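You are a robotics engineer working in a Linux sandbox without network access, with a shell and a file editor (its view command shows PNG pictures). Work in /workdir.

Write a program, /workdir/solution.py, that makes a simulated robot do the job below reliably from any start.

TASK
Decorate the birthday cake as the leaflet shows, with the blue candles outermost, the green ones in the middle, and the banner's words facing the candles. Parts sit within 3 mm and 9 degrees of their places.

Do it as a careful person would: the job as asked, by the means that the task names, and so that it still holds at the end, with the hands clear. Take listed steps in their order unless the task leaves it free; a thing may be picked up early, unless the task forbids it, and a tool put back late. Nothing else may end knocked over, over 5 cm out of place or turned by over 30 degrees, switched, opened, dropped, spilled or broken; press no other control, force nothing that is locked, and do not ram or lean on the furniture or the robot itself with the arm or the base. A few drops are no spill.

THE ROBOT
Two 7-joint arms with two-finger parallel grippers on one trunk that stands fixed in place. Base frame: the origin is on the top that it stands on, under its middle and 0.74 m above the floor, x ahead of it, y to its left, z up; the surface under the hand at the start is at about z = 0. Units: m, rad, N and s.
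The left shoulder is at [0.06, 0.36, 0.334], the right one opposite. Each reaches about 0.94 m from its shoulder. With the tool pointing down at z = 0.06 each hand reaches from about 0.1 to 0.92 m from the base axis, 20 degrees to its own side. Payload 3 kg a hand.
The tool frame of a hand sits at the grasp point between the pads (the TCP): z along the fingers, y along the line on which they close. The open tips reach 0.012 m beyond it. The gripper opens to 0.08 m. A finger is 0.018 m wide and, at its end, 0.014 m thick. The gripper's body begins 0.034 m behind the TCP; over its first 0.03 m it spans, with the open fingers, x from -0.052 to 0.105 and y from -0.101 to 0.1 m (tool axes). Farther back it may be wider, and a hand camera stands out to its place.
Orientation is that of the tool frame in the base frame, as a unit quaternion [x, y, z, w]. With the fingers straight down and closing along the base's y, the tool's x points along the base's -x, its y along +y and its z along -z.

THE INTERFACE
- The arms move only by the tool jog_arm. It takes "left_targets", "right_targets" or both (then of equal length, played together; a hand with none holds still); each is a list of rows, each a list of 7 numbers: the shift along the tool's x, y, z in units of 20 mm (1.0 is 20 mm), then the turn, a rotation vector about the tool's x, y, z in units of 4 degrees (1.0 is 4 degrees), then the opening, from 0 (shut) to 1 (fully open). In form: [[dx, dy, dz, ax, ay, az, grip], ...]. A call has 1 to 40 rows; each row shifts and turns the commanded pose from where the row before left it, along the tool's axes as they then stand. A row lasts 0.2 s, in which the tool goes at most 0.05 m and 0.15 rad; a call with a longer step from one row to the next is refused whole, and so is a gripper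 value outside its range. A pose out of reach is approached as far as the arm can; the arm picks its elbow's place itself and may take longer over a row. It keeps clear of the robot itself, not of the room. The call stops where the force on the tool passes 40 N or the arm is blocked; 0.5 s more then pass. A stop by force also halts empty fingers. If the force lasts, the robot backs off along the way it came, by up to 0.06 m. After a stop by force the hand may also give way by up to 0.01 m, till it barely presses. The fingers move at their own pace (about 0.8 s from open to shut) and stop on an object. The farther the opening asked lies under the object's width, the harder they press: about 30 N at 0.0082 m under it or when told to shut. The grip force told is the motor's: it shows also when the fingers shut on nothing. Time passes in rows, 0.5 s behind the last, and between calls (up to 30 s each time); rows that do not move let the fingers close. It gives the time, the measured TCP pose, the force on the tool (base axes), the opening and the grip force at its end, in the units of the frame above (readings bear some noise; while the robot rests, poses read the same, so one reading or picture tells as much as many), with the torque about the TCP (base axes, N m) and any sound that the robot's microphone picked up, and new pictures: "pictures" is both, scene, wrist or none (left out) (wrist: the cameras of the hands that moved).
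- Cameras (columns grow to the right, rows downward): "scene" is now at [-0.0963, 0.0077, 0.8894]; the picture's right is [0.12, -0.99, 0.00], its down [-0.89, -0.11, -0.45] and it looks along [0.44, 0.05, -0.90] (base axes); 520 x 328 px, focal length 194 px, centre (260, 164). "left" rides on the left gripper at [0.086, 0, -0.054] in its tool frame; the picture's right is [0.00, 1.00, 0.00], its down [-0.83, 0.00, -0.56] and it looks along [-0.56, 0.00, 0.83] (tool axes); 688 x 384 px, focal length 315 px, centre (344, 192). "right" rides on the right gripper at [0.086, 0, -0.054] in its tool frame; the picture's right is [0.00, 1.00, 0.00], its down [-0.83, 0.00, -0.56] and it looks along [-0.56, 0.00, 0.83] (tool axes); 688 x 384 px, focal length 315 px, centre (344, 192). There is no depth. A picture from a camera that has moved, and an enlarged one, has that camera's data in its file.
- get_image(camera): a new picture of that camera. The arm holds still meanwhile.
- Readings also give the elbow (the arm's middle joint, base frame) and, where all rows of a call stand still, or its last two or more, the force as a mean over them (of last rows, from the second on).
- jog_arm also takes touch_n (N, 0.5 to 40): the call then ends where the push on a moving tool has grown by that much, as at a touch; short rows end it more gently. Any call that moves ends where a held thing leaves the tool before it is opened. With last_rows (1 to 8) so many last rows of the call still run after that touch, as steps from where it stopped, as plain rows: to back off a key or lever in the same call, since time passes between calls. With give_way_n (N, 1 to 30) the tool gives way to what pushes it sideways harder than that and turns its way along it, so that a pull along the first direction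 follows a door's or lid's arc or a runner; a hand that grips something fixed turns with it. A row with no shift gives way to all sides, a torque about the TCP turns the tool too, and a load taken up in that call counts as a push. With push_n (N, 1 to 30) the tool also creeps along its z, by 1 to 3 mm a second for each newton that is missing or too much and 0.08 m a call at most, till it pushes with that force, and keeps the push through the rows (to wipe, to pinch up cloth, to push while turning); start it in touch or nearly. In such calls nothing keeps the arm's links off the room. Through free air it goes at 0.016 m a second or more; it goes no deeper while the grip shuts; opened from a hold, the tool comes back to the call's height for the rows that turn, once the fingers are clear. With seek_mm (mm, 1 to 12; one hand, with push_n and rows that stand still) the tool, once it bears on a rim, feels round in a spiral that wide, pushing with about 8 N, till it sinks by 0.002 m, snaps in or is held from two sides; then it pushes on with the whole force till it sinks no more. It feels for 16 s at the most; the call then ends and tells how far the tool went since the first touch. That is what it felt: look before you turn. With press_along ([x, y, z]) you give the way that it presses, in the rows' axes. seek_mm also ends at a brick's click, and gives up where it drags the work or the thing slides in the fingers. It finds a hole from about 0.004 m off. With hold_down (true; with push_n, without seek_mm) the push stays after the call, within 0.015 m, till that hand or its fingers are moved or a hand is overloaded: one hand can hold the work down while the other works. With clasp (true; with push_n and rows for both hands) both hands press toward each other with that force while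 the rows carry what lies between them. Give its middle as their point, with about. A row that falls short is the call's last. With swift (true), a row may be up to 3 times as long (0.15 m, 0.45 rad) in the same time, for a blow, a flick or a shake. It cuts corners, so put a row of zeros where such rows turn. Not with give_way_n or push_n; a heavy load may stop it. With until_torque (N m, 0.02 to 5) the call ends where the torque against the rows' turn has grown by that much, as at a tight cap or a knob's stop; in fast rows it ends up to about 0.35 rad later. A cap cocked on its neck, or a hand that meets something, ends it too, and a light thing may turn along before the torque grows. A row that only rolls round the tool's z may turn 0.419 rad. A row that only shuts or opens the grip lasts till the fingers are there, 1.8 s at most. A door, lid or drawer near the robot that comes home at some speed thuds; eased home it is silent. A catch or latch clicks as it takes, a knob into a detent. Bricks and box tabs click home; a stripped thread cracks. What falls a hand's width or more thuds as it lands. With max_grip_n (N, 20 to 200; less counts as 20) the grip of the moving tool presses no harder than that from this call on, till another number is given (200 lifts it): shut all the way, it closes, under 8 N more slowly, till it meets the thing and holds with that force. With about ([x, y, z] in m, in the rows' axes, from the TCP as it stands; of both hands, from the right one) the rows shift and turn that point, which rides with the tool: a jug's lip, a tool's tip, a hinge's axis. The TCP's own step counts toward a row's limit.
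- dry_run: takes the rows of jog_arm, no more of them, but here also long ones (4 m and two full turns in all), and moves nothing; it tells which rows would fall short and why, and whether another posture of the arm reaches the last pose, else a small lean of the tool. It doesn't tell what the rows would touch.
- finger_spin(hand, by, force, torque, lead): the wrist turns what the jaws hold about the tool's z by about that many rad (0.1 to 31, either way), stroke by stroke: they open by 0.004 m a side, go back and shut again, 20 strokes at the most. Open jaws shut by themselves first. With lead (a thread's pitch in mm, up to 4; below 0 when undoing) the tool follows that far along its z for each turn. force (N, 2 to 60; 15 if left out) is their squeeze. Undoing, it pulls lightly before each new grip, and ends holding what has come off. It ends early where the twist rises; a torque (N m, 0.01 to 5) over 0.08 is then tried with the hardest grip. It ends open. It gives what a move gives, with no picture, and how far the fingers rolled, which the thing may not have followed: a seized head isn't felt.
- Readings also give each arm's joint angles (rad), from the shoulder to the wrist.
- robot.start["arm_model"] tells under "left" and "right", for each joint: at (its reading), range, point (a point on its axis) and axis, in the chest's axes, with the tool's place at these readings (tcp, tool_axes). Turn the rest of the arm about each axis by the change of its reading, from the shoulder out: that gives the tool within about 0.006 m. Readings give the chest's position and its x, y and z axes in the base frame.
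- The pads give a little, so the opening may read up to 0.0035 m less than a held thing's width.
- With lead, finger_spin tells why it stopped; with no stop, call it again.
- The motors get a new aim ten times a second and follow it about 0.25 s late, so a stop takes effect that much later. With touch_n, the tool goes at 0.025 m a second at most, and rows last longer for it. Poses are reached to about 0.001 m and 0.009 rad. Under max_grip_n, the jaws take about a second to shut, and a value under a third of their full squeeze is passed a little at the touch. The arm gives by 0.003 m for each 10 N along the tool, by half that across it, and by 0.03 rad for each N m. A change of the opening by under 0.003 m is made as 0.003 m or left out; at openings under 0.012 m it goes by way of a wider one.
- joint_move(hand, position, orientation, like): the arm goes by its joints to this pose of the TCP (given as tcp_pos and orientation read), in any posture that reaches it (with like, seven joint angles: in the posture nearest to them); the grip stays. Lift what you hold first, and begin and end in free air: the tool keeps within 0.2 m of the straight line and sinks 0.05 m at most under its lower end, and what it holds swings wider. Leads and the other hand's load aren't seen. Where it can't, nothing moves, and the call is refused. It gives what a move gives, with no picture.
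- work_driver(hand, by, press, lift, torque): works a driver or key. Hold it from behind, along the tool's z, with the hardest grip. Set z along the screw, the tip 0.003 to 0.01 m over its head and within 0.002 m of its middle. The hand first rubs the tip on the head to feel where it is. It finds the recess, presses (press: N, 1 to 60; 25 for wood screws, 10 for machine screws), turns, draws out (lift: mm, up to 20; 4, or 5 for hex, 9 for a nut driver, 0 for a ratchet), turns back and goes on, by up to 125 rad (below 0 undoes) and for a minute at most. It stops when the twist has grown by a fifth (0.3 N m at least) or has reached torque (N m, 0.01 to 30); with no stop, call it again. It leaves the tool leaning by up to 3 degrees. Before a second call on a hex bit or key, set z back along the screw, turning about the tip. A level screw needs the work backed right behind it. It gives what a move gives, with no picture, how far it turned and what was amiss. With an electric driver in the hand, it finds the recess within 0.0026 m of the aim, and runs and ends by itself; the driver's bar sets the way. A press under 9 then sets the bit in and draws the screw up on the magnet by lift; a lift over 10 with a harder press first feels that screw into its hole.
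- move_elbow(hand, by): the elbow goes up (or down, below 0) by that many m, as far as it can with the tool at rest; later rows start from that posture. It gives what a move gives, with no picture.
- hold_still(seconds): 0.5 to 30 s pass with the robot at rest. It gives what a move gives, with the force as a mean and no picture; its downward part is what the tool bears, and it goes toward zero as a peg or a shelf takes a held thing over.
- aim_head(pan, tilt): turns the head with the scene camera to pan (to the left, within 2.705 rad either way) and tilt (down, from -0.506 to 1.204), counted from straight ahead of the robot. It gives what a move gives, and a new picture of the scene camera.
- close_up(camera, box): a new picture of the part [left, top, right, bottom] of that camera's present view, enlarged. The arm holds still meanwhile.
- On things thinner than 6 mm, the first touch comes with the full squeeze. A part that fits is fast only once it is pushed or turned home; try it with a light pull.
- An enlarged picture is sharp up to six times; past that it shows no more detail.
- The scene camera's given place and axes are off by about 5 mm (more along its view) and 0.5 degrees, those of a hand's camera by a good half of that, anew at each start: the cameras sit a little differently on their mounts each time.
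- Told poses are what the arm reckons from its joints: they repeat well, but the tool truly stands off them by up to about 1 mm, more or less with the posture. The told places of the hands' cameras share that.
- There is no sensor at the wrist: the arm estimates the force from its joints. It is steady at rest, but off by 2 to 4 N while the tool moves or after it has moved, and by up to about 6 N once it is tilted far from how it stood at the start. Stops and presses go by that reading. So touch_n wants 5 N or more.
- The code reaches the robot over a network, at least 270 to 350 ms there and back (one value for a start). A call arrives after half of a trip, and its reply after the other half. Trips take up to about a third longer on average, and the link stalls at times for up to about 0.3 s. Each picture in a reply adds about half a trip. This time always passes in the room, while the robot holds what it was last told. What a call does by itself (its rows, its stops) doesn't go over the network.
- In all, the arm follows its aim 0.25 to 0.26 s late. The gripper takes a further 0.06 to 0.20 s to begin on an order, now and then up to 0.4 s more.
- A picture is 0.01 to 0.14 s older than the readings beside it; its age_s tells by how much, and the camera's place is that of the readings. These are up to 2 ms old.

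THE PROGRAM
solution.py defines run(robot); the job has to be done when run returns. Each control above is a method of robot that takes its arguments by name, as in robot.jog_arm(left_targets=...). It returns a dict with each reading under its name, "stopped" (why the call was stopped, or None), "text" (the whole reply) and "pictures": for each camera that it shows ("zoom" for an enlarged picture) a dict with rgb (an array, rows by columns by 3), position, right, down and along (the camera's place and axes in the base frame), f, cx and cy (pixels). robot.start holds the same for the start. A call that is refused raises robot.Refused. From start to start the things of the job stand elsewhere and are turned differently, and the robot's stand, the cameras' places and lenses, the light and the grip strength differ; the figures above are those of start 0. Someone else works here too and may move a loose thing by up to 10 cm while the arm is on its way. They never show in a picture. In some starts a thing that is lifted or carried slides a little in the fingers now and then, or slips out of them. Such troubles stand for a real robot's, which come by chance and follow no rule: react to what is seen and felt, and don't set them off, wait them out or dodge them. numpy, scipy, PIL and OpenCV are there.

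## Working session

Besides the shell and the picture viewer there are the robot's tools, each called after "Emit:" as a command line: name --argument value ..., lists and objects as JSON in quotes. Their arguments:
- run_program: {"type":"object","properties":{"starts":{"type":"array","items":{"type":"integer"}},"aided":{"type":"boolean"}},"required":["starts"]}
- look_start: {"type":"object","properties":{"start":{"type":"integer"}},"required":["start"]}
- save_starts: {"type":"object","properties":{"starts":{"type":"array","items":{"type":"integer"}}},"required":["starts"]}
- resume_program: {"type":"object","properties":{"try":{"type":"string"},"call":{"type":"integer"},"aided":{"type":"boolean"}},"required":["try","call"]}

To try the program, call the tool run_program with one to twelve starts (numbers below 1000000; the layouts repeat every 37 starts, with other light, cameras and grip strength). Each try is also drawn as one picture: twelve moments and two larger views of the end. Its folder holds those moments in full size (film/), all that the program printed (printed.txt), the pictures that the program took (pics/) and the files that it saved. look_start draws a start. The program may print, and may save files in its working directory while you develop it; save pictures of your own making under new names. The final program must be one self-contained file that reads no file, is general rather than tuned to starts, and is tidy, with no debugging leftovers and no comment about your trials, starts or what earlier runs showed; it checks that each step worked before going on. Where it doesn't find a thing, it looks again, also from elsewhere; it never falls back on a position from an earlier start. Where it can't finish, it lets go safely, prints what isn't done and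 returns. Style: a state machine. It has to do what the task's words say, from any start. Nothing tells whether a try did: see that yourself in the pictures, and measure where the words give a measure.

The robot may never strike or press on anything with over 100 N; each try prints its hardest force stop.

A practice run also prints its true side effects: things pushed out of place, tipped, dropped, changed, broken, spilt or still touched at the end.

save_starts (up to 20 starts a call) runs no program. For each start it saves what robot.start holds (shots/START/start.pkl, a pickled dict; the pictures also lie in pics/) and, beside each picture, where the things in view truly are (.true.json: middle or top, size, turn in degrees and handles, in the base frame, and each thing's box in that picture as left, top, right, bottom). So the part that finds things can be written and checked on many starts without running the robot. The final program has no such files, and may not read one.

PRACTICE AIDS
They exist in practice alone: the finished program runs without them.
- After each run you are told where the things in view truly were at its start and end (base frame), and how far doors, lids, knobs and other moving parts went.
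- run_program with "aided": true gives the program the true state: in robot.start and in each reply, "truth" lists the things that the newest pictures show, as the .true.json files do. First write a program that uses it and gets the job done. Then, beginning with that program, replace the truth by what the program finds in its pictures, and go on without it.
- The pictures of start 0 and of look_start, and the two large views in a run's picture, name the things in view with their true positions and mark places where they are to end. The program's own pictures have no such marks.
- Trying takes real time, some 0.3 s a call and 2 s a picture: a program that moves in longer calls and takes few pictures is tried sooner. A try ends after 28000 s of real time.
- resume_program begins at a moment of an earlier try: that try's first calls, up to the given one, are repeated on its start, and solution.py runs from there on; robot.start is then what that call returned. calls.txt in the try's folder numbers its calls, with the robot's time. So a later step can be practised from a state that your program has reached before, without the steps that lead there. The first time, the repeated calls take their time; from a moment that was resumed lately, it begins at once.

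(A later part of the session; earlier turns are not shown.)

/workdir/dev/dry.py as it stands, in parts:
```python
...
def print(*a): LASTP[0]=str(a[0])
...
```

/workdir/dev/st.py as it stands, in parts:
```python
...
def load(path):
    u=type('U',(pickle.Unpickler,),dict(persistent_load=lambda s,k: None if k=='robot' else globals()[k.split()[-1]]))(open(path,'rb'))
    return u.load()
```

```bash
cd /workdir; cat src/f_kit.py src/g_table.py
```

```text
# ---------------------------------------------------------------- the kit

# Parts have their origin at the lower end and their z along the axis. Sizes are in millimetres.
SPIKE = lathe((0.4, 0), (2, 3.6), (2, 22.5))
ROSE_SHAPE = Shape(SPIKE, lathe((11.4, 22), (13.4, 28), (13.6, 34), (9.5, 39), (5, 41.5), slack=0.8))
HOLDER_SHAPE = Shape(SPIKE, lathe((8, 22), (10.6, 24.4), (10.6, 25), slack=0.5), lathe((7, 24.5), (7, 37)))
POST_SHAPE = Shape(lathe((1.5, 0), (3, 3), (3, 147), (1.5, 150)), lathe((6, 112), (6, 117)))
CANDLE_SHAPE = Shape(lathe((3, 0), (4, 1.5), (4, 66), (1.5, 69), slack=0.1), lathe((0.4, 68), (0.4, 74), sides=6))


def star_ray(angle):
    rim = [(radius * np.sin(angle + by), 21 + radius * np.cos(angle + by))
           for radius, by in ((0, 0), (7.6, -36 * DEG), (17, 0), (7.6, 36 * DEG))]
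    return Solid([(x, y, z) for x, z in rim for y in (-3, 3)])


STAR_SHAPE = Shape(lathe((6, 0), (6, 10)), *map(star_ray, circle(5)))
BANNER_SHAPE = Shape(block((-50, -1.5, 0), (50, 1.5, 28)), block((-55, -1.5, 13), (55, 1.5, 25)),
                     *(lathe((7, 13), (7, 25), at=(x, 0)) for x in (-60, 60)))

PAD_MIDDLE = 3.25 * MM
FINGER_PLAY = 5 * MM  # between an opened finger and the part
LEANS = DEG * np.array([0, 22, -22, 45, -45, 66, -66, 90, -90, 114, -114, 135, -135, 158, -158, 180])


@dataclass(eq=False)
class Hold:
    """A way to hold a part: the tool's pose in the part's frame."""
    tool: Pose
    width: float
    cost: float
    firm: bool = True  # otherwise it is only good for dragging the part

    @property
    def opening(self):
        return round(max(self.width + 2 * FINGER_PLAY, 0.016), 4)

    def suits(self, shape):
        """Whether the hand clears the part, shut and on its way in."""
        points = self.tool.to_local(np.concatenate([shape.corners, shape.edges[0][::3]]))
        return (hand_distance(points, self.width + 2 * MM).min() > 0.3 * MM
                and all(hand_distance(points + back * UP, self.opening).min() > MM for back in (0, 0.015, 0.03)))


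def holds_on(width, height, leans=LEANS, depths=(0,), cost=0.0, clear=0, x=0, closing=np.eye(3)):
    """Holds whose pads centre on the height, or with clear (+1, -1) stay just above or below it."""
    holds = []
    for lean, depth in zip(*grid(leans, depths)):
        axes = closing @ turn(EY, lean) @ TOOL_DOWN
        extent = 6 + 4.25 * (abs(np.sin(lean)) + abs(np.cos(lean))) - clear * depth * np.cos(lean)
        point = MM * np.array([x, 0, height + clear * extent])
        holds.append(Hold(Pose(point - (PAD_MIDDLE + depth * MM) * axes[:, 2], axes), width * MM, cost + 0.15 * depth))
    return holds


@dataclass(eq=False)
class Kind:
    name: str
    shape: Shape
    colour: str
    turns: int  # in so many turns about its axis it looks the same
    mouth: float  # the height on the part at which it begins to enter its seat
    sink: float  # how far it goes in from there
    drop: float  # how far above its place it is let go
    rests: np.ndarray  # the ways it can lie about
    offered: list  # holds, some of which may not fit

    @property
    def is_round(self):
        return self.turns > 2

    @property
    def tips(self):
        """The points of the part that enter its seat first."""
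        return MM * np.array([(x, 0, 0) for x in ((-60, 60) if self is BANNER else (0,))]) + self.mouth * UP

    @cached_property
    def holds(self):
        return [hold for hold in self.offered if hold.suits(self.shape)]

    @cached_property
    def spins(self):
        return Pose(R=turn(UP, circle(self.turns)))


TILTS = turn(EY, DEG * np.array([10, 40, 68, 90, 109, 143, 175]))
LEVEL = turn(EY, DEG * np.array([90]))
FLAT = turn(EX, DEG * np.array([90, -90]))
ACROSS, HALF_TURN = turn(UP, np.pi / 2), turn(UP, np.pi)
SPIKE_HOLDS = holds_on(4, 22, LEANS[5:], clear=-1)

ROSE = Kind("rose", ROSE_SHAPE, "red", 24, 0, 22 * MM, 3 * MM, TILTS,
            holds_on(28, 35, LEANS[:9]) + SPIKE_HOLDS)
HOLDER = Kind("candle holder", HOLDER_SHAPE, "white", 24, 0, 22 * MM, 2.5 * MM, TILTS,
              holds_on(14, 25, LEANS[:9], (0, 3), clear=1) + SPIKE_HOLDS)
POST = Kind("post", POST_SHAPE, "yellow", 24, 0, 40 * MM, 3 * MM, LEVEL,
            holds_on(6, 134, LEANS[:9], (0, 5)) + holds_on(6, 80, LEANS[3:13], (0, 5), cost=0.3))
CANDLE = Kind("candle", CANDLE_SHAPE, "", 24, 0, 10 * MM, 2 * MM, LEVEL,
              holds_on(8, 55, LEANS[:9], (0, 6.3)) + holds_on(8, 22, LEANS[3:], (0, 6.3), cost=0.5))
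STAR = Kind("star", STAR_SHAPE, "yellow", 2, 0, 10 * MM, 1.5 * MM, FLAT,
            holds_on(6, 24, LEANS[:9]) + holds_on(12, -3, LEANS[7:9], (0, 4), cost=2, closing=ACROSS))
BANNER = Kind("banner", BANNER_SHAPE, "teal", 1, 13 * MM, 33 * MM, 2 * MM, FLAT,
              [hold for side in (np.eye(3), HALF_TURN) for x in (0, -25, 25)
               for hold in holds_on(3, 19, LEANS[:5], cost=abs(x) / 25, x=x, closing=side)])
STICKS = POST, CANDLE  # that can serve as a rake

# The cake, with x along the banner and y from the candles toward it.
CAKE_TOP = 87 * MM
CAKE_SHAPE = Shape(lathe((125, 0), (125, 4), sides=36), lathe((101, 4), (101, 83), sides=36))
BEADS = with_radius(0.096 * heading(circle(72)) + 0.0885 * UP, 0.0062)
ROSE_SPOTS = ((0, -14), (-34, 8), (34, 8))
POST_SPOTS = ((-60, 48), (60, 48))
CANDLE_SPOTS = {(-68.6, -18.4): "blue", (-50.2, -50.2): "yellow", (-18.4, -68.6): "green",
                (18.4, -68.6): "green", (50.2, -50.2): "yellow", (68.6, -18.4): "blue"}
RING_PATTERN = Pattern("pink", 0.096 * heading(circle(48)) + 0.09 * UP,
                       np.resize([0.086, 0.076], 48)[:, None] * heading(circle(48)) + 0.09 * UP)


def hole(kind, spot=(0, 0)):
    radius = {POST: 3.4, CANDLE: 4.4}.get(kind, 2.6)
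    return lathe((radius, -1), (radius, -0.95), at=spot, slack=0.15, sides=16)


# The stand that holds the posts, stars, banner and candles, with the places of these.
STAND_TOP, STAND_SINK = 25 * MM, 19 * MM
STAND_SHAPE = Shape(block((-95, -90, 0), (95, 90, 24), slack=0.5), step=4 * MM)
STOCK = ([(POST, (x, 68, 6)) for x in (-75.5, 75.5)] + [(STAR, (x, 70, 29)) for x in (-28, 28)]
         + [(BANNER, (0, 26, 24))] + [(CANDLE, (x, y, 6)) for x in (-60, 0, 60) for y in (-20, -65)])
PEGS = with_radius(MM * np.array([(x, y, z) for x, y in ((-28, 70), (28, 70), (-60, 26), (60, 26))
                                  for z in (30, 38, 46)]), 0.004)
BOARD_SHAPE = Shape(block((-95, -85, 0), (95, 85, 30), slack=0.5), step=4 * MM)
RACK_SHAPE = Shape(block((-108, -108, 0), (108, 108, 110)))
BOARD_PATTERN = border_pattern("wood", *polygon_border(
    [(-95, -90, 20), (95, -90, 20), (95, 90, 20), (-95, 90, 20), (-95, -90, 20)], 9), (24, 6, 14))
BANNER_PATTERN = Pattern("teal", MM * np.stack(grid(np.arange(-60, 61, 10), [23, 26, 29], [38, 50]), -1),
                         MM * np.stack(grid(np.arange(-60, 61, 10), [-23, -26, -29], [38, 50]), -1))

# A leaflet stands like a tent; x runs from its foot toward its ridge.
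LEAFLET_SHAPE = Shape(Solid([(x, y, z) for x, z in ((-96, 0), (96, 265), (200, 0)) for y in (-210, 210)]))
LEAFLET_PATTERN = border_pattern("light", *polygon_border(
    [(30, 210, 174), (-96, 210, 0), (-96, -210, 0), (30, -210, 174)], 15), (4, 9, 4, 16))
ARM_BASE_SHAPE = Shape(lathe((80, 0), (80, 60), (62, 150)), block((-160, -98, 0), (25, 98, 25)),
                       block((-160, -80, 0), (0, 80, 140)))


# ---------------------------------------------------------------- what is known of the table

MAST = (-0.1, 0.0, 0.11, 1.0)
ARM_BASES = [Thing(ARM_BASE_SHAPE, Pose(shoulder * (1, 1, 0))) for shoulder in SHOULDER.values()]


@dataclass(eq=False)
class Part(Thing):
    kind: Kind
    colour: str
    base: Thing = None  # the stand or the cake that it stands in
    views: list = field(default_factory=list)  # of it, as it lies loose
    failures: int = 0
    is_stuck: bool = None  # whether it lies where no fingers get at it


@dataclass(eq=False)
class Seat:
    """A place on the cake, in a hole or on other seats' parts, or else a hole in the stand."""
    kind: Kind
    spot: tuple
    colour: str
    on: tuple = ()
    in_stand: bool = False
    part: Part = None
    failures: int = 0

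    @property
    def sink(self):
        return STAND_SINK if self.in_stand else self.kind.sink

    def __str__(self):
        return f"the {self.colour} {self.kind.name} " + ("in the stand" if self.in_stand else f"at {self.spot} mm")


def leaflet_seats():
    roses = [Seat(ROSE, spot, ROSE.colour) for spot in ROSE_SPOTS]
    posts = [Seat(POST, spot, POST.colour) for spot in POST_SPOTS]
    banner = Seat(BANNER, (0, POST_SPOTS[0][1]), BANNER.colour, tuple(posts))
    stars = [Seat(STAR, post.spot, STAR.colour, (post,)) for post in posts]
    holders = [Seat(HOLDER, spot, HOLDER.colour) for spot in CANDLE_SPOTS]
    candles = [Seat(CANDLE, holder.spot, CANDLE_SPOTS[holder.spot], (holder,)) for holder in holders]
    return [*roses, *posts, banner, *stars, *holders, *candles]


def places(xs, ys, step, yaws=(0.0,)):
    return np.stack(grid(np.arange(*xs, step), np.arange(*ys, step), np.asarray(yaws)), -1)


def flat_freedom(thing, shift, spin):
    return Freedom(thing.pose.p, [shift * EX, shift * EY, 0.5 * MM * UP], [spin * UP])


def part_freedom(kind, pose, shift, rise, tilt, spin=None, pivot=None):
    """Shifts over the table and upward, tilts of the axis and, unless the part is round, turns about it."""
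    turns = [tilt * pose.x, tilt * pose.y] + ([] if kind.is_round else [(spin or tilt) * pose.z])
    pivot = pose.at(*kind.shape.centroid) if pivot is None else pivot
    return Freedom(pivot, [shift * EX, shift * EY, rise * UP], turns)


def mouths_of(marks):
    return np.array([mark.pose.at(0, 0, mark.shape.corners[:, 2].max(initial=0)) for mark in marks])


def colour_share(thing, colour, view):
    """How much of a thing's visible body shows the colour."""
    inside = [solid.middle + share * (solid.corners - solid.middle) for share in (0.15, 0.3, 0.45, 0.6, 0.75)
              for solid in thing.shape.solids if solid.hull.volume > 200 * MM ** 3]
    points = thing.pose.to_world(np.concatenate(inside))
    pixels = view.project(points[view.without(thing).shows(points)])
    return view.sample(view.mask("grey" if colour == "white" else colour), pixels).mean() if len(pixels) else 0.0


def wall_distance(views, outward, distances, line):
    """At which of the distances the dark table meets a light wall along the line, and how clearly."""
    lines, total, count = distances[:, None, None] * outward + line, 0, 10
    for view in views:
        seen = view.contains(view.project(lines), 4)
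        wall, table = (view.sample(view.mask("light"), view.project(lines + by * outward)) for by in (0.008, -0.008))
        total, count = total + (np.clip((wall - table) / 0.25, -1, 1) * seen).sum(1), count + seen.sum(1)
    return distances[np.argmax(total / count)], np.max(total / count)


def clusters(points, area, least_area):
    """The middles of the thickest heaps of points, each of which stands for an area."""
    while len(points):
        some = points[::len(points) // 300 + 1]
        near = norm(some[:, None] - points) < 0.014
        heap = points[near[near.sum(1).argmax()]]
        if len(heap) * area < least_area:
            return
        yield heap.mean(0)
        points = points[norm(points - heap.mean(0)) > 0.022]


class Table:
    def __init__(self, rng):
        self.rng = rng
        self.cake = self.stand = None
        self.boards, self.leaflets, self.clutter, self.parts = [], [], [], []
        self.seats = leaflet_seats()
        self.back_wall, self.right_wall = 0.69, -0.52

    @property
    def blocks(self):
        return [thing for thing in (self.stand, *self.boards, *self.clutter) if thing]

    @property
    def loose_parts(self):
        return [part for part in self.parts if not part.base]

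    def space(self, without=()):
        space = Space(np.array([-0.5, self.right_wall, 0]), np.array([self.back_wall, 1.3, 1.4]), [MAST])
        for base in ARM_BASES:
            space.drums.append((*base.pose.p[:2], 0.08, 0.14))
            space.boxes.append((base.pose, np.array([-0.16, -0.098, 0]), np.array([0.025, 0.098, 0.025])))
        if not (self.cake and self.stand and self.leaflets):
            space.boxes += [(Pose(), np.array([x, -2, 0]), np.array([1, 2, top])) for x, top in ((0.4, 0.28), (0.1, 0.2))]
            return space
        space.drums += [(*self.cake.pose.p[:2], 0.101, CAKE_TOP), (*self.cake.pose.p[:2], 0.127, 0.006),
                        (*self.cake.pose.p[:2], 0.109, 0.017)]
        space.boxes += [(thing.pose, thing.shape.corners.min(0), thing.shape.corners.max(0)) for thing in self.blocks]
        for leaflet in self.leaflets:
            slope = leaflet.pose @ Pose(-0.096 * EX, turn(EY, 36 * DEG))
            space.boxes.append((slope, np.array([-0.008, -0.217, -0.006]), np.array([0.25, 0.217, 0.335])))
        space.balls = np.concatenate([moved_balls(self.cake.pose, BEADS), moved_balls(self.stand.pose, PEGS)] + [
            moved_balls(part.pose, part.shape.balls) for part in self.parts if part not in without])
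        return space

    def screens(self, without=()):
        things = [self.cake, *self.blocks, *self.leaflets, *ARM_BASES, *self.parts]
        beads = [Balls(moved_balls(self.cake.pose, BEADS))] if self.cake else []
        return [thing for thing in things if thing and thing not in without] + beads

    def ground(self, points):
        """The height of what a part would lie on."""
        height = np.where(norm(points[..., :2] - self.cake.pose.p[:2]) < 0.098, CAKE_TOP, 0.0)
        for board in (self.stand, *self.boards):
            size = board.shape.corners.max(0)
            height = np.where((np.abs(board.pose.to_local(points)[..., :2]) < size[:2]).all(-1), size[2], height)
        return height

    def is_on_cake(self, part):
        return norm(part.middle[:2] - self.cake.pose.p[:2]) < 0.1

    def on_table(self, points):
        return box_distance(points, np.array([0.03, self.right_wall, -1]), np.array([self.back_wall, 1.0, 1])) < 0

    def shift(self, thing, pose):
        """Notes a new pose of the cake or the stand; what stands in it goes along."""
        motion = pose @ thing.pose.inverse()
        for moved in [thing] + [part for part in self.parts if part.base is thing]:
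            moved.pose = motion @ moved.pose

    def marks(self, seat):
        """What the seat's part goes into or onto."""
        mouth = Pose((*MM * np.array(seat.spot), STAND_TOP if seat.in_stand else CAKE_TOP))
        return [under.part for under in seat.on] or [Thing(Shape(hole(seat.kind)), self.base_of(seat).pose @ mouth)]

    def base_of(self, seat):
        return self.stand if seat.in_stand else self.cake

    def home_of(self, part):
        """The seat in the stand that a part stands in."""
        return Seat(part.kind, tuple(self.stand.pose.inverse().at(*part.pose.p)[:2] / MM), part.colour, in_stand=True)

    def seat_pose(self, seat, marks):
        mouths = mouths_of(marks)
        axis = unit(np.mean([mark.pose.z for mark in marks], axis=0) + 0.3 * UP)
        along = mouths[1] - mouths[0] if len(marks) > 1 else self.cake.pose.x
        across = unit(np.cross(axis, along * (1, 1, 0)))
        axes = np.stack([np.cross(across, axis), across, axis], -1)
        return Pose(mouths.mean(0) - (seat.kind.mouth + seat.sink) * axis, axes)

    def spare_parts(self, kind, colour):
        seated = [seat.part for seat in self.seats]
        return [part for part in self.parts if (part.kind, part.colour) == (kind, colour) and part not in seated]

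    def missing(self):
        """The kinds and colours of which fewer parts are known than the cake needs."""
        wanted = [(seat.kind, seat.colour) for seat in self.seats if not seat.part]
        return [sort for sort in dict.fromkeys(wanted) if len(self.spare_parts(*sort)) < wanted.count(sort)]

    # ------------------------------------------------------------ the large things

    def has_moved(self, thing, view):
        """Whether the view shows the cake or a board at another place, which is then noted roughly."""
        pattern = RING_PATTERN if thing is self.cake else BOARD_PATTERN
        yaws = [0] if thing is self.cake else DEG * np.arange(-40, 41, 10)
        here = np.array([*thing.pose.p[:2], thing.pose.yaw])
        around = here + places((-0.112, 0.113), (-0.112, 0.113), 0.007, yaws)
        (pose, score), = pattern.matches([view], around, self.rng)
        (close, stay), = pattern.matches([view], here[None], self.rng, spread=(0.002, 0.002, 0.01))
        moved = score > stay + 0.12 and norm(pose.p - close.p) > 0.006
        if moved:
            self.shift(thing, Pose(pose.p, thing.pose.R) if thing is self.cake else pose)
        return moved

    def find_cake(self, views):
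        (pose, score), = RING_PATTERN.matches(views, places((0.12, 0.65), (-0.7, 0.7), 0.007), self.rng,
                                              spread=(0.004, 0.004, 0))
        return pose.p if score > 0.4 else None

    def fit_cake(self, centre, views):
        """Finds how the cake is turned, from its open holes and from the parts that stand in the others."""
        solids = []
        for seat in self.seats:
            if seat.part:
                pose = self.cake.pose.inverse() @ seat.part.pose
                solids += [Solid(pose.to_world(s.corners) / MM, 0.5) for s in seat.part.shape.solids]
            elif not seat.on:
                solids.append(Solid(hole(seat.kind, seat.spot).corners / MM + CAKE_TOP / MM * UP, 0.3))
        freedom = Freedom(centre, [2.5 * MM * EX, 2.5 * MM * EY], [5 * DEG * UP])
        seeds = [(Pose(centre, turn(UP, yaw)), freedom) for yaw in circle(30)]
        fit = best_fits(Shape(*solids), seeds, views, self.rng, 4)[0]
        if fit.quality < 0.5:
            return False
        if self.cake:
            self.shift(self.cake, fit.pose)
        self.cake = self.cake or Thing(CAKE_SHAPE, fit.pose)
        return True

    def find_boards(self, views):
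        """Tells the wooden boards apart: the stand has the banner on it, a bare one is low, others may be high."""
        found = BOARD_PATTERN.matches(views, places((0.12, 0.65), (-0.8, 1.05), 0.016, DEG * np.arange(0, 90, 10)),
                                      self.rng, 3)
        turned = [pose @ Pose(R=turn(UP, circle(4))) for pose, score in found if score > 0.35]
        if not turned:
            return
        poses = join(turned)
        if self.stand:
            distance, angle = poses.gap_to(self.stand.pose)
            if distance.min() < 0.13:
                self.shift(self.stand, poses[np.argmin(distance + 0.01 * angle)])
        elif (banners := BANNER_PATTERN.scores(poses, views)).max() > 0.06:
            self.stand = Thing(STAND_SHAPE, poses[banners.argmax()])
            self.parts += [Part(kind.shape, self.stand.pose @ Pose(MM * np.array(at)), kind, kind.colour, self.stand)
                           for kind, at in STOCK]
        if self.stand:
            self.refit_board(self.stand, views)
            self.boards = [self.other_board(poses, views) for poses in turned
                           if norm(poses.p[0] - self.stand.pose.p) > 0.12]

    def other_board(self, poses, views):
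        top = poses[0].to_world(places((-0.07, 0.071), (-0.07, 0.071), 0.005) + 0.03 * UP)
        wood = [view.sample(view.mask("wood"), view.project(top[view.shows(top)])) for view in views]
        if np.concatenate(wood).mean() < 0.93:
            return Thing(RACK_SHAPE, poses[0])
        seeds = [(poses[i], flat_freedom(Thing(BOARD_SHAPE, poses[i]), 3 * MM, 2 * DEG)) for i in (0, 1)]
        return Thing(BOARD_SHAPE, best_fits(BOARD_SHAPE, seeds, views, self.rng)[0].pose)

    def refit_board(self, board, views):
        views = [view.without(board) for view in views]
        fit = fit_pose(board.shape, board.pose, flat_freedom(board, 3 * MM, 1.5 * DEG), views, self.rng)
        if fit.quality > 0.45 and sum(fit.seen) > 150:
            self.shift(board, Pose(fit.pose.p * (1, 1, 0), fit.pose.R))

    def find_leaflets(self, views):
        found = LEAFLET_PATTERN.matches(views, places((0.5, 0.75), (-0.5, 1.25), 0.008, DEG * np.arange(-12, 13, 3)),
                                        self.rng, 2, (0.005, 0.005, 0.02), apart=0.43)
        self.leaflets = [Thing(LEAFLET_SHAPE, pose) for pose, score in found if score > 0.25]

    def find_walls(self, views):
        back, score = wall_distance(views, EX, np.arange(0.6, 0.86, 0.002), np.arange(-0.5, 1, 0.01)[:, None] * EY)
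        if score > 0.22:
            self.back_wall = back - 0.012
        right, score = wall_distance(views, -EY, np.arange(0.45, 1.1, 0.002), np.arange(0.05, 0.65, 0.01)[:, None] * EX)
        self.right_wall = 0.012 - right if score > 0.5 else min(self.stand.pose.p[1] - 0.25, self.right_wall)

    def find_clutter(self, views):
        """Flat things of other kits, known by their brown colour."""
        self.clutter = []
        for view in views:
            pixels = np.argwhere(cv2.morphologyEx(view.mask("brown"), cv2.MORPH_OPEN, np.ones((2, 2))))[:, ::-1]
            points = view.on_level(pixels, 0.01)
            points = points[self.on_table(points) & in_sight(view.in_way + self.screens(), points, view.pose.p, 0.006)]
            cells = np.zeros((200, 400), np.uint8)
            cells[tuple((points[:, :2] / 0.005 + (0, 200)).astype(int).clip(0, (199, 399)).T)] = 1
            count, labels = cv2.connectedComponents(cv2.dilate(cells, np.ones((5, 5))))
            for label in range(1, count):
                spots = (np.argwhere(cells & (labels == label)) + (0.5, -199.5)) * 0.005
                (x, y), size, yaw = cv2.minAreaRect(np.float32(spots))
                if len(spots) > 40:
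                    half = np.array(size) / 2 / MM + 6
                    self.clutter.append(Thing(Shape(block((*-half, 0), (*half, 35))), flat_pose(x, y, yaw * DEG)))

    def read_candle_colours(self, view):
        """Shares out the colours that are still needed among the candles in the stand."""
        candles = [part for part in self.parts if part.kind is CANDLE and part.base is self.stand]
        colours = [seat.colour for seat in self.seats if seat.kind is CANDLE]
        shares = [{colour: colour_share(part, colour, view) for colour in set(colours)} for part in candles]
        best = max(permutations(colours, len(candles)), key=lambda order: sum(map(dict.get, shares, order)))
        for part, colour in zip(candles, best):
            part.colour = colour

    # ------------------------------------------------------------ loose parts

    def stray_spots(self, view, colour):
        """Where the view shows the colour on the table with no known thing to account for it."""
        step = int(view.f / FOCAL_LENGTH + 0.3)
        pixels = step * np.argwhere(view.mask(colour)[::step, ::step])[:, ::-1]
        screens = view.in_way + self.screens()
        for level in (0.0, *{board.shape.corners[:, 2].max() for board in (self.stand, *self.boards)}, CAKE_TOP):
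            points = view.on_level(pixels, level + 0.005)
            points = points[(self.ground(points) == level) & self.on_table(points)]
            points = points[in_sight(screens, points, view.pose.p, 0.004)]
            if len(points) and level < 0.1:
                area = (step / view.scale_at(points.mean(0))) ** 2
                yield from clusters(points, area, 60 * MM * MM)

    def grounded(self, shape, pose, view):
        """The pose, moved along the line of sight till the shape rests on what is under it."""
        centre = pose.at(*shape.centroid)
        height = centre[2] - pose.to_world(shape.corners)[:, 2].min() + self.ground(centre[None])[0]
        return pose.shifted(view.on_level(view.project(centre), height) - centre)

    def fit_loose(self, kind, spot, views):
        """Tries all ways in which a part can lie at a spot that the first view showed."""
        level, seeds = self.ground(spot[None])[0], []
        for rest in kind.rests:
            height = level - ((kind.shape.corners - kind.shape.centroid) @ rest.T)[:, 2].min()
            centre = views[0].on_level(views[0].project(spot), height)
            for axes in turn(UP, circle(12)) @ rest:
                pose = Pose(centre - axes @ kind.shape.centroid, axes)
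                freedom = part_freedom(kind, pose, 0.15 * kind.shape.radius, 0.8 * MM, 9 * DEG)
                seeds.append((pose, freedom))
        return best_fits(kind.shape, seeds, views, self.rng, 8)


class Search:
    """The places on the table that no picture has shown yet, when parts are thought to lie round a middle."""

    def __init__(self, table, middle):
        self.middle, self.looks = middle * (1, 1, 0), 0
        spots = places((0.04, table.back_wall), (table.right_wall, 0.85), 0.015) + 0.008 * UP
        spots[:, 2] += table.ground(spots)
        self.spots = spots[table.space(table.parts).distance(spots) > 0.004]

    def note(self, view):
        self.spots = self.spots[~view.shows(self.spots, 0.003)]

    def next_points(self):
        """Takes out the likeliest patch of places; None when no likely ones are left."""
        weights = np.exp(-(norm(self.spots - self.middle) / 0.25) ** 2)
        if weights.sum() < 1:
            return None
        near = norm(self.spots[:, None] - self.spots) < 0.07
        patch = near[np.argmax(near @ weights)]
        points, self.spots = self.spots[patch], self.spots[~patch]
        self.looks += 1
        return points[::len(points) // 10 + 1]
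```

```bash
cd /workdir; python - <<'E'
import json,glob
for f in sorted(glob.glob('shots/0/pics/*.true.json'))[:3]:
    for t in json.load(open(f)) if isinstance(json.load(open(f)),list) else json.load(open(f)).get('things',[]):
        if 'stand' in t['name'] or 'post' in t['name'] or 'banner' in t['name'] or 'blue' in t['name']: print({k:v for k,v in t.items() if k!='box'})
E
ls runs/013_start0/ runs/013_start0/fits | head -30; grep -n "seat=the yellow post" runs/013_start0/log.txt | head; grep -n "measure_part post" runs/013_start0/log.txt
```

```text
{'name': 'birthday banner', 'centre': [0.334, -0.259, 0.038], 'size': [0.134, 0.014, 0.028], 'yaw': -97.0, 'tilt': 0, 'foot_top_z': [0.024, 0.052]}
{'name': 'candle stand', 'centre': [0.308, -0.256, 0.026], 'size': [0.19, 0.18, 0.051], 'yaw': -97.0, 'tilt': 0, 'foot_top_z': [0.0, 0.051]}
{'name': 'birthday banner', 'centre': [0.334, -0.259, 0.038], 'size': [0.134, 0.014, 0.028], 'yaw': -97.0, 'tilt': 0, 'foot_top_z': [0.024, 0.052]}
{'name': 'candle stand', 'centre': [0.308, -0.256, 0.026], 'size': [0.19, 0.18, 0.051], 'yaw': -97.0, 'tilt': 0, 'foot_top_z': [0.0, 0.051]}
{'name': 'birthday banner', 'centre': [0.334, -0.259, 0.038], 'size': [0.134, 0.014, 0.028], 'yaw': -97.0, 'tilt': 0, 'foot_top_z': [0.024, 0.052]}
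{'name': 'candle stand', 'centre': [0.308, -0.256, 0.026], 'size': [0.19, 0.18, 0.051], 'yaw': -97.0, 'tilt': 0, 'foot_top_z': [0.0, 0.051]}
runs/013_start0/:
calls.txt
film
film.png
fits
log.txt
pics
printed.txt
solution.py
states

runs/013_start0/fits:
001.jpg
002.jpg
003.jpg
004.jpg
005.jpg
006.jpg
007.jpg
008.jpg
009.jpg
010.jpg
011.jpg
012.jpg
013.jpg
014.jpg
015.jpg
016.jpg
017.jpg
018.jpg
```

```bash
cd /workdir; cat src/d_body.py src/e_fit.py
```

```text
# ---------------------------------------------------------------- cameras and motion

CAMERA_MOUNT = Pose((0.086, 0, -0.054), np.array([[0, -0.8267, -0.5627], [1, 0, 0], [0, -0.5627, 0.8267]]))
PICTURE_SIZE = np.array([688, 384])
FOCAL_LENGTH = 315
EDGE_BINS = 12
# Colours as the logarithms of red over green and of green over blue.
COLOURS = {"grey": (0, 0), "cream": (0.06, 0.15), "wood": (0.19, 0.35), "brown": (0.53, 0.6),
           "pink": (0.55, -0.14), "red": (1.25, -0.3), "yellow": (0.25, 0.9), "teal": (-0.45, 0.04),
           "blue": (-0.4, -0.27), "green": (-0.35, 0.6)}


class View:
    """A picture with the camera that took it, and what stood in its way."""

    def __init__(self, pose, f, centre, rgb=None):
        self.pose, self.f, self.centre, self.rgb = pose, f, np.asarray(centre, float), rgb
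        self.size = PICTURE_SIZE if rgb is None else np.array(rgb.shape[1::-1])
        self.doubt = 0.8 * MM  # how far the picture may lie off
        self.in_way = []  # the robot's own parts that may hide things
        self.screens = []  # things that may hide others
        self.cast = 0.0  # the colour that grey takes on

    def without(self, *things):
        """The same view, for finding these things themselves."""
        view = copy(self)
        view.screens = [screen for screen in self.screens if screen not in things]
        return view

    def project(self, points):
        local = (points - self.pose.p) @ self.pose.R
        return self.centre + self.f * local[..., :2] / np.maximum(local[..., 2:], 1e-3)

    def rays(self, pixels):
        flat = (np.asarray(pixels, float) - self.centre) / self.f
        return unit(np.concatenate([flat, np.ones_like(flat[..., :1])], -1) @ self.pose.R.T)

    def on_level(self, pixels, height):
        """Where the rays through pixels meet a level plane."""
        rays = self.rays(pixels)
        return self.pose.p + rays * ((height - self.pose.p[2]) / np.minimum(rays[..., 2], -1e-3))[..., None]

    def scale_at(self, point):
        """Pixels to the metre."""
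        return self.f / max((point - self.pose.p) @ self.pose.z, 0.02)

    def contains(self, pixels, border=0):
        return ((pixels >= border) & (pixels <= self.size - 1 - border)).all(-1)

    def shows(self, points, margin=0.8 * MM):
        seen = self.contains(self.project(points), 2)
        seen[seen] = in_sight(self.in_way + self.screens, points[seen], self.pose.p, margin)
        return seen

    def sample(self, image, pixels):
        if not len(pixels):
            return np.zeros(0)
        flat = np.asarray(pixels, np.float32).reshape(len(pixels), -1, 2)
        values = cv2.remap(image, flat, None, cv2.INTER_LINEAR, borderMode=cv2.BORDER_REPLICATE)
        return values.reshape(pixels.shape[:-1] + image.shape[2:])

    @cached_property
    def logs(self):
        return np.log(cv2.GaussianBlur(self.rgb.astype(np.float32), (0, 0), 0.7 + self.f / 2000) + 6)

    @property
    def chroma(self):
        return self.logs[..., :2] - self.logs[..., 1:]

    @cached_property
    def colour_numbers(self):
        chroma = self.chroma - self.cast
        return np.uint8(np.argmin([norm(chroma - np.float32(colour)) for colour in COLOURS.values()], axis=0))

    def mask(self, colour):
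        """Where the picture shows a colour. White is grey that is brighter than what lies round it."""
        if colour == "light":
            return self.logs[..., 1]
        if colour != "white":
            return np.float32(self.colour_numbers == list(COLOURS).index(colour))
        reach = 2 * int(9 * self.f / FOCAL_LENGTH) + 1
        above = cv2.morphologyEx(self.logs[..., 2], cv2.MORPH_TOPHAT, np.ones((reach, reach)))
        ground = cv2.blur(cv2.morphologyEx(self.logs[..., 2], cv2.MORPH_CLOSE, np.ones((5, 5))), (3 * reach, 3 * reach))
        return self.mask("grey") * (above > 0.3) * (self.logs[..., 2] > ground + 0.1)

    @cached_property
    def tensor(self):
        """The squared colour gradient (xx, xy, yy), in units of the picture's grain."""
        r, g, b = np.moveaxis(np.sqrt(self.rgb.astype(np.float32) + 10), -1, 0)
        tensor = 0
        for channel in (r + g + b, r - g, r + g - 2 * b):
            smooth = cv2.GaussianBlur(channel, (0, 0), 1.3)
            gx, gy = cv2.Sobel(smooth, -1, 1, 0), cv2.Sobel(smooth, -1, 0, 1)
            grain = max(1.48 * np.median(np.abs([gx[::3, ::3], gy[::3, ::3]])), 0.02)
            tensor = tensor + np.stack([gx * gx, gx * gy, gy * gy], -1) / np.float32(grain ** 2)
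        return tensor

    @cached_property
    def edge_distance(self):
        """For each bin of directions, the distance in pixels to the nearest edge that runs that way."""
        xx, xy, yy = np.moveaxis(self.tensor, -1, 0)
        angle = np.arctan2(2 * xy, xx - yy) / 2
        strength = 10 * np.sqrt((xx + yy + np.hypot(xx - yy, 2 * xy)) / 2)
        edges = cv2.Canny(np.int16(strength * np.cos(angle)), np.int16(strength * np.sin(angle)),
                          38, 65, L2gradient=True) > 0
        edges &= strength > 1.2 * cv2.GaussianBlur(strength, (0, 0), 3) + 15
        apart = np.abs(wrap(2 * angle[edges] - circle(EDGE_BINS)[:, None])) / 2
        clear = np.ones((EDGE_BINS,) + edges.shape, np.uint8)
        clear[:, edges] = apart > 15 * DEG
        return np.array([np.minimum(cv2.distanceTransform(c, cv2.DIST_L2, 3), 255) for c in clear], np.uint8)


def in_sight(screens, points, eye, margin):
    """Which of the straight lines from the eye to the points pass all screens."""
    seen = np.ones(len(points), bool)
    for screen in screens:
        seen[seen] = ~screen.hides(points[seen], eye, margin)
    return seen


def as_list(values):
    return [float(v) for v in values]


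class Body:
    """The robot's controls, and what is known of its state."""

    def __init__(self, robot):
        self.robot = robot
        self.tool, self.q, self.opening, self.force = {}, {}, {}, {}
        self.read(robot.start)
        self.aim = dict(self.tool)  # the commanded poses
        self.grip = dict(self.opening)  # the commanded openings
        self.mount_error = {hand: Pose() for hand in HANDS}
        self.cast = {hand: 0.0 for hand in HANDS}
        self.refused = []

    def read(self, reply):
        for hand in HANDS:
            if hand + "_tcp_pos" in reply:
                axes = Rotation.from_quat(reply[hand + "_orientation"]).as_matrix()
                self.tool[hand] = Pose(reply[hand + "_tcp_pos"], axes)
                self.q[hand] = np.array(reply[hand + "_joint angles"])
                self.opening[hand] = round(reply[hand + "_opening"], 4)
                self.force[hand] = np.array(reply[hand + "_contact_force"])

    def jog(self, hand, *targets, speed=0.2, opening=None, **options):
        """Moves along straight lines through the targets. Returns why it stopped early, or None."""
        if opening is not None:
            self.grip[hand] = opening
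        grip = float(np.clip(self.grip[hand] / FULL_OPENING, 0, 1))
        poses = [self.aim[hand]]
        for target in targets or poses[:1]:
            distance, angle = poses[-1].gap_to(target)
            count = int(max(distance / min(0.2 * speed, 0.048), angle / 0.12)) + 1
            line = poses[-1].toward(target, np.arange(1, count + 1) / count)
            poses += [line[i] for i in range(count)]
        steps = [a.inverse() @ b for a, b in zip(poses, poses[1:])]
        rows = [as_list([*s.p / 0.02, *rotation_vector(s.R) / (4 * DEG), grip]) for s in steps]
        for first in range(0, len(rows), 40):
            reply = self.robot.jog_arm(**{hand + "_targets": rows[first:first + 40]}, **options)
            self.read(reply)
            self.aim[hand] = poses[min(first + 40, len(rows))]
            if reply["stopped"]:
                self.aim[hand] = self.tool[hand]
                return reply["stopped"]
        return None

    def joint_move(self, hand, q, splits=3):
        """Goes straight to a posture; a move that is refused as a whole is made in pieces."""
        target = tool_pose(hand, q)
        try:
            reply = self.robot.joint_move(hand=hand, position=as_list(target.p), like=as_list(q),
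                                          orientation=as_list(Rotation.from_matrix(target.R).as_quat()))
        except self.robot.Refused as refusal:
            if not splits:
                self.refused.append((hand, q))
                raise Trouble(f"the {hand} arm refused a move: {refusal}") from refusal
            for piece in ((self.q[hand] + q) / 2, q):
                self.joint_move(hand, piece, splits - 1)
            return
        self.read(reply)
        self.aim[hand] = self.tool[hand] if reply["stopped"] else target
        if reply["stopped"]:
            raise Trouble(f"the {hand} arm was stopped on its way: {reply['stopped']}")

    def view_from(self, hand, picture):
        """The picture's own axes are fresher than the last reading; its place is taken from that reading."""
        axes = np.stack([picture["right"], picture["down"], picture["along"]], -1)
        self.tool[hand] = Pose(self.tool[hand].p, Rotation.from_matrix(axes).as_matrix() @ CAMERA_MOUNT.R.T)
        centre = np.array([picture["cx"], picture["cy"]]) - 0.5
        view = View(self.camera(hand), picture["f"], centre, picture["rgb"])
        view.cast = self.cast[hand]
        return view

    def camera(self, hand):
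        return self.tool[hand] @ CAMERA_MOUNT @ self.mount_error[hand]

    def picture(self, hand, box=None):
        if box is None:
            return self.view_from(hand, self.robot.get_image(camera=hand)["pictures"][hand])
        reply = self.robot.close_up(camera=hand, box=[int(round(v)) for v in box])
        return self.view_from(hand, reply["pictures"]["zoom"])

    def close_up(self, hand, points, margin):
        """An enlarged picture of the hand's camera that takes in the points and a margin round them."""
        view, size = View(self.camera(hand), FOCAL_LENGTH, PICTURE_SIZE / 2), PICTURE_SIZE
        points = np.atleast_2d(points)
        pixels = view.project(points)
        low, high = pixels.min(0), pixels.max(0)
        share = ((high - low + 2 * margin * view.scale_at(points.mean(0))) / size).max()
        half = np.clip(share, 1 / 6, 1) * size / 2
        middle = np.clip((low + high) / 2, half, size - half)
        return self.picture(hand, [*(middle - half), *(middle + half)])


def view_poses(target, eyes, rng, spread=0.7):
    """Tool poses that put the hand's camera at the eyes, with the target somewhere in its clear field."""
    count = len(eyes)
    ray = unit(np.stack([rng.uniform(-0.9, 0.9, count) * spread, rng.uniform(-0.6, 0.3, count) * spread,
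                         np.ones(count)], -1))
    sight = unit(target - eyes)
    axes = turn(sight, rng.uniform(-np.pi, np.pi, count)) @ swing(ray, sight)
    return Pose(eyes, axes) @ CAMERA_MOUNT.inverse()


# ---------------------------------------------------------------- shapes, and finding them in pictures

class Solid:
    """A convex piece. Its slack tells how far the real outline may stray from it."""

    def __init__(self, corners, slack=0.0):
        self.corners, self.slack = MM * np.asarray(corners, float), MM * slack
        self.hull = ConvexHull(self.corners)
        self.planes = np.unique(self.hull.equations.round(7), axis=0)
        self.middle = self.corners.mean(0)
        self.radius = norm(self.corners - self.middle).max()

    def edge_samples(self, step):
        """Points on the edges, with their direction, the two faces' normals and the length they stand for."""
        face, k = grid(np.arange(len(self.hull.simplices)), np.arange(3))
        other = self.hull.neighbors[face, k]
        first, second = self.hull.equations[face, :3], self.hull.equations[other, :3]
        start, end = (self.corners[self.hull.simplices[face, (k + i) % 3]] for i in (1, 2))
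        counts = np.ceil(norm(end - start) / step).astype(int) * (face < other) * (dot(first, second) < 0.9999)
        edge = np.repeat(np.arange(len(face)), counts)
        share = (np.arange(len(edge)) - (np.cumsum(counts) - counts)[edge] + 0.5) / counts[edge]
        run = (end - start)[edge]
        return start[edge] + share[:, None] * run, unit(run), first[edge], second[edge], norm(run) / counts[edge]

    def depths(self, points):
        return points @ self.planes[:, :3].T + self.planes[:, 3]

    def hides(self, points, eye, margin):
        sight = unit(points - eye)
        hidden = norm(np.cross(self.middle - eye, sight)) < self.radius + 2 * abs(margin)
        here, there = self.depths(points[hidden]) - margin, self.depths(eye) - margin
        share = here / (here - there + 1e-12)
        enter, leave = np.where(there < here, share, 0), np.where(there < here, 1, share)
        hidden[hidden] = enter.max(1, initial=0) < leave.min(1, initial=1)
        return hidden


def lathe(*profile, at=(0, 0), slack=0.0, sides=24):
    """A round piece from pairs of radius and height, in millimetres."""
    rings = [radius * heading(circle(sides)) + (*at, height) for radius, height in profile]
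    return Solid(np.concatenate(rings), slack)


def block(low, high, slack=0.0):
    return Solid(np.stack(grid(*zip(low, high)), -1), slack)


@dataclass
class Outline:
    """The visible outline of a shape in one view, as points in the shape's frame."""
    points: np.ndarray
    normals: np.ndarray  # in the picture
    lengths: np.ndarray  # in the picture, in millimetres at the shape
    slack: np.ndarray


class Shape:
    def __init__(self, *solids, step=MM):
        self.solids, self.step = solids, step
        self.corners = np.concatenate([solid.corners for solid in solids])
        self.middle = (self.corners.min(0) + self.corners.max(0)) / 2
        self.radius = norm(self.corners - self.middle).max()

    @cached_property
    def edges(self):
        pieces = []
        for solid in self.solids:
            samples = solid.edge_samples(self.step)
            free = np.all([(other.depths(samples[0]).max(1) > 0.1 * MM) | (other is solid)
                           for other in self.solids], axis=0)
            pieces.append([column[free] for column in samples] + [np.full(free.sum(), solid.slack)])
        return [np.concatenate(column) for column in zip(*pieces)]

    @cached_property
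    def centroid(self):
        return np.average([s.middle for s in self.solids], axis=0, weights=[s.hull.volume for s in self.solids])

    @cached_property
    def balls(self):
        """Small balls all over the edges, to keep clear of."""
        points = np.concatenate([self.corners, self.edges[0]])
        _, first = np.unique(np.rint(points / 0.0065), axis=0, return_index=True)
        return with_radius(points[first], 1.2 * MM)

    def hides(self, points, eye, margin):
        hidden = norm(np.cross(self.middle - eye, unit(points - eye))) < self.radius + 2 * abs(margin)
        if hidden.any():
            hidden[hidden] = np.any([solid.hides(points[hidden], eye, margin) for solid in self.solids], axis=0)
        return hidden

    def outline(self, pose, view):
        points, runs, first, second, lengths, slack = self.edges
        eye = pose.inverse().at(*view.pose.p)
        keep = np.nonzero(dot(first, points - eye) * dot(second, points - eye) < 0)[0]
        keep = keep[~self.hides(points[keep], eye, -0.1 * MM)]
        keep = keep[view.shows(pose.to_world(points[keep]))]
        pixels, ahead = (view.project(pose.to_world(points[keep] + by * runs[keep])) for by in (0, 0.1 * MM))
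        seen = norm(ahead - pixels) / (0.1 * MM * view.scale_at(pose.at(*self.middle)))
        normals = unit(ahead - pixels)[:, ::-1] * (1, -1)
        return Outline(points[keep], normals, seen * lengths[keep] / MM, slack[keep])


@dataclass(eq=False)
class Thing:
    shape: Shape
    pose: Pose

    @property
    def middle(self):
        return self.pose.at(*self.shape.middle)

    @property
    def corners(self):
        return self.pose.to_world(self.shape.corners)

    def hides(self, points, eye, margin):
        return self.shape.hides(self.pose.to_local(points), (eye - self.pose.p) @ self.pose.R, margin)


@dataclass(eq=False)
class Balls:
    """A chain of balls, as a screen."""
    balls: np.ndarray

    def hides(self, points, eye, margin):
        sight, centres = (points - eye)[:, None], self.balls[:, :3] - eye
        share = np.clip(dot(sight, centres) / dot(sight, sight), 0, 1)
        return (norm(share[..., None] * sight - centres) < self.balls[:, 3] + margin).any(-1)


@cache
def hand_shape(opening, boxes=None):
    return Shape(*(block(*box / MM) for box in hand_boxes(opening)[:boxes]))


class Freedom:
    """The ways in which a pose may be off: shifts, and turns about a pivot, each of its usual size."""

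    def __init__(self, pivot, shifts=(), turns=()):
        self.pivot = pivot
        self.twists = np.array([[*v, 0, 0, 0] for v in shifts] + [[0, 0, 0, *v] for v in turns])

    def apply(self, pose, amounts):
        twist = amounts @ self.twists
        spin = rotation(twist[..., 3:])
        return Pose(self.pivot + twist[..., :3] + spin @ (pose.p - self.pivot), spin @ pose.R)


CHANCE_SUPPORT = 0.4


@dataclass
class Fit:
    pose: Pose
    support: list  # for each view, the share of the outline that lies on edges
    seen: list  # for each view, the visible outline's length in millimetres
    shifts: np.ndarray  # for each view, how far the shape lay off in the picture, in pixels
    strain: float  # the distance from the expected pose, in units of the freedom

    @property
    def quality(self):
        return np.dot(self.support, self.seen) / max(sum(self.seen), 1e-6)

    @property
    def evidence(self):
        """Grows with the length of outline that is borne out, and shrinks with what is not."""
        return (self.quality - CHANCE_SUPPORT) * sum(self.seen) - 0.3 * self.strain ** 2


def search_pose(shape, pose, freedom, views, rng, count, blurs=(1.8, 1.3, 0.9, 0.6, 0.45)):
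    """The amounts of the freedom, and the shifts of the views, that lay the outline closest to edges."""
    ways = len(freedom.twists)
    middle = pose.at(*shape.middle)
    best = np.zeros((1, ways + 2 * len(views)))
    spread = np.eye(best.shape[1])
    for blur in MM * np.array(blurs):
        trials = best[rng.integers(len(best), size=count)] + rng.normal(size=(count, len(spread))) @ spread
        trials[:len(best)] = best
        poses = freedom.apply(pose, trials[:, :ways])
        score = -0.8 * dot(trials, trials)
        for i, view in enumerate(views):
            outline, scale = shape.outline(poses[0], view), view.scale_at(middle)
            every = slice(None, None, len(outline.points) // 110 + 1)
            shifts = trials[:, None, ways + 2 * i:ways + 2 * i + 2] * view.doubt * scale
            pixels = np.rint(view.project(poses.to_world(outline.points[every])) + shifts).astype(int)
            u, v = np.moveaxis(np.clip(pixels, 0, view.size - 1), -1, 0)
            bins = np.rint(np.arctan2(*outline.normals[every].T[::-1]) / np.pi * EDGE_BINS).astype(int) % EDGE_BINS
            width = np.maximum(np.hypot(blur, outline.slack[every]) * scale, 1.5)
            near = 1 / (1 + (view.edge_distance[bins, v, u] / width) ** 2)
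            score += (near - CHANCE_SUPPORT) @ outline.lengths[every] * every.step
        best = trials[np.argsort(-score)[:count // 40]]
        spread = 0.5 * (best - best.mean(0)) / np.sqrt(len(best))
        spread = np.linalg.cholesky(spread.T @ spread + 0.03 ** 2 * np.eye(best.shape[1])).T
        count = max(count // 2, 600)
    return best[0], score.max()


def edge_offsets(view, pixels, normals, width):
    """How far along its normal each outline point lies from the likeliest edge; NaN without one."""
    steps = np.arange(-np.ceil(3 * width.max()) - 1, np.ceil(3 * width.max()) + 2)
    tensor = view.sample(view.tensor, pixels[:, None] + steps[:, None] * normals[:, None])
    nx, ny = normals.T[..., None]
    across = np.maximum(tensor[..., 0] * nx * nx + 2 * tensor[..., 1] * nx * ny + tensor[..., 2] * ny * ny, 1e-6)
    strength = np.sqrt(across)
    before, here, after = strength[:, :-2], strength[:, 1:-1], strength[:, 2:]
    is_edge = (here > before) & (here >= after) & (here > 3.8)
    is_edge &= (across > 0.7 * (tensor[..., 0] + tensor[..., 2]))[:, 1:-1]
    offsets = steps[1:-1] + 0.5 * (before - after) / np.minimum(before - 2 * here + after, -1e-6)
    merit = np.where(is_edge, np.log(np.minimum(here, 40)) - 0.5 * (offsets / width[:, None]) ** 2, -np.inf)
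    choice = np.arange(len(pixels)), merit.argmax(1)
    return np.where(is_edge[choice], offsets[choice], np.nan)


def fit_pose(shape, pose, freedom, views, rng, count=1200):
    """The pose, within the freedom, at which the shape's outline follows the edges in the views."""
    ways = len(freedom.twists)
    middle = pose.at(*shape.middle)
    scales = np.array([view.scale_at(middle) for view in views])
    steps = scales * [view.doubt for view in views]
    amounts, _ = search_pose(shape, pose, freedom, views, rng, count)
    for blur in MM * np.array([0.8, 0.6, 0.4, 0.3, 0.2, 0.2]):
        poses = freedom.apply(pose, amounts[:ways] + 1e-3 * np.eye(ways + 1, ways, -1))
        shifts = amounts[ways:].reshape(-1, 2) * steps[:, None]
        normal, pull = np.eye(len(amounts)), -amounts
        support, seen = np.zeros((2, len(views)))
        for i, view in enumerate(views):
            outline = shape.outline(poses[0], view)
            if not len(outline.points):
                continue
            pixels = view.project(poses.to_world(outline.points))
            width = np.maximum(np.hypot(blur, outline.slack) * scales[i], 1.0)
            offsets = edge_offsets(view, pixels[0] + shifts[i], outline.normals, width)
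            trust = np.nan_to_num(np.maximum(1 - (offsets / (3 * width)) ** 2, 0) ** 2)
            slopes = np.zeros((len(offsets), len(amounts)))
            slopes[:, :ways] = dot(pixels[1:] - pixels[0], outline.normals).T / 1e-3
            slopes[:, ways + 2 * i:ways + 2 * i + 2] = outline.normals * steps[i]
            weighted = slopes.T * trust * outline.lengths / ((2 + 12 * outline.slack / MM) * width ** 2)
            normal, pull = normal + weighted @ slopes, pull + weighted @ np.nan_to_num(offsets)
            seen[i] = outline.lengths.sum()
            support[i] = trust @ outline.lengths / seen[i]
        amounts = amounts + np.linalg.solve(normal, pull)
    shifts = amounts[ways:].reshape(-1, 2) * steps[:, None]
    return Fit(freedom.apply(pose, amounts[:ways]), support, seen, shifts, norm(amounts))


def best_fits(shape, seeds, views, rng, most=5):
    """The fits from the likeliest of many seeds, each a pose with its freedom; the best comes first."""
    scores = [search_pose(shape, *seed, views, rng, 600, (1.8, 1.2))[1] for seed in seeds]
    fits = [fit_pose(shape, *seeds[i], views, rng) for i in np.argsort(scores)[::-1][:most]]
    return sorted(fits, key=lambda fit: -fit.evidence)


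@dataclass
class Pattern:
    """Pairs of points on a thing that stands flat: the first of each shows more of the colour."""
    colour: str
    on: np.ndarray
    off: np.ndarray

    def scores(self, poses, views):
        total, count = np.zeros((2, len(poses.p), len(self.on)), np.float32)
        points = poses.to_world(np.concatenate([self.on, self.off]))
        for view in views:
            pixels = view.project(points)
            on, off = np.split(np.where(view.contains(pixels), view.sample(view.mask(self.colour), pixels), np.nan), 2, 1)
            contrast = np.clip((on - off) / 0.3, -1, 1)
            total, count = total + np.nan_to_num(contrast), count + np.isfinite(contrast)
        return (total / np.maximum(count, 1)).mean(-1)

    def matches(self, views, places, rng, most=1, spread=(0.008, 0.008, 0.08), apart=0.15):
        """The best poses near the places (rows of x, y and yaw), each with its score of at most 1."""
        scores = np.concatenate([self.scores(flat_pose(*rows.T), views)
                                 for rows in np.array_split(places, len(places) // 4000 + 1)])
        found = []
        for _ in range(most):
            best = places[scores.argmax()]
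            scores[norm(places[:, :2] - best[:2]) < apart] = -1
            for size in (1, 0.6, 0.35, 0.2):
                trials = best + size * np.array(spread) * rng.normal(size=(300, 3))
                results = self.scores(flat_pose(*trials.T), views)
                best = trials[np.argsort(-results)[:6]].mean(0)
            found.append((flat_pose(*best), results.max()))
        return found


def border_pattern(colour, points, inward, widths):
    """The pattern of a border, from points on it and the directions to its coloured side."""
    step = MM * np.resize(widths, len(points))[:, None] * inward
    return Pattern(colour, points + step, points - step)


def polygon_border(corners, count):
    """Points along the sides of a polygon (millimetres, counter-clockwise from above), and the inward directions."""
    corners = MM * np.array(corners, float)
    runs = np.diff(corners, axis=0)
    side, share = grid(np.arange(len(runs)), np.linspace(0.08, 0.92, count))
    facing = unit(np.cross(runs[0], runs[1]))
    return corners[side] + share[:, None] * runs[side], unit(np.cross(facing, runs[side]))


def pad_quarter(side, across, along):
    """One quarter of an open finger's pad, between its crossed grooves."""
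    rim = [(8.75, 4.25), (8.15, 6.5), (6.5, 8.15), (4.25, 8.75)] if along > 0 else [(8.75, 8.75)]
    return Solid([(across * x, side * y, 3.25 + along * z) for y, groove in ((40, 2.1), (42, 0), (46, 0))
                  for x, z in rim + [(groove, 8.75), (groove, groove), (8.75, groove)]])


OPEN_PADS = Shape(*map(pad_quarter, *grid((1, -1), (1, -1), (1, -1))), step=0.5 * MM)


def calibrate_camera(body, hand, rng):
    """Finds how a hand's camera sits on its mount, from the pads of its open fingers."""
    views = [body.picture(hand, box) for box in ((140, 260, 260, 384), (428, 260, 548, 384))]
    for view in views:
        view.pose, view.doubt = CAMERA_MOUNT, 0.0
    freedom = Freedom(CAMERA_MOUNT.p, MM * (CAMERA_MOUNT.R * (1.8, 1.8, 4)).T, [0.25 * DEG * CAMERA_MOUNT.z])
    fit = fit_pose(OPEN_PADS, Pose(), freedom, views, rng, 3000)
    body.mount_error[hand] = CAMERA_MOUNT.inverse() @ fit.pose.inverse() @ CAMERA_MOUNT
    return fit.quality > 0.45
```

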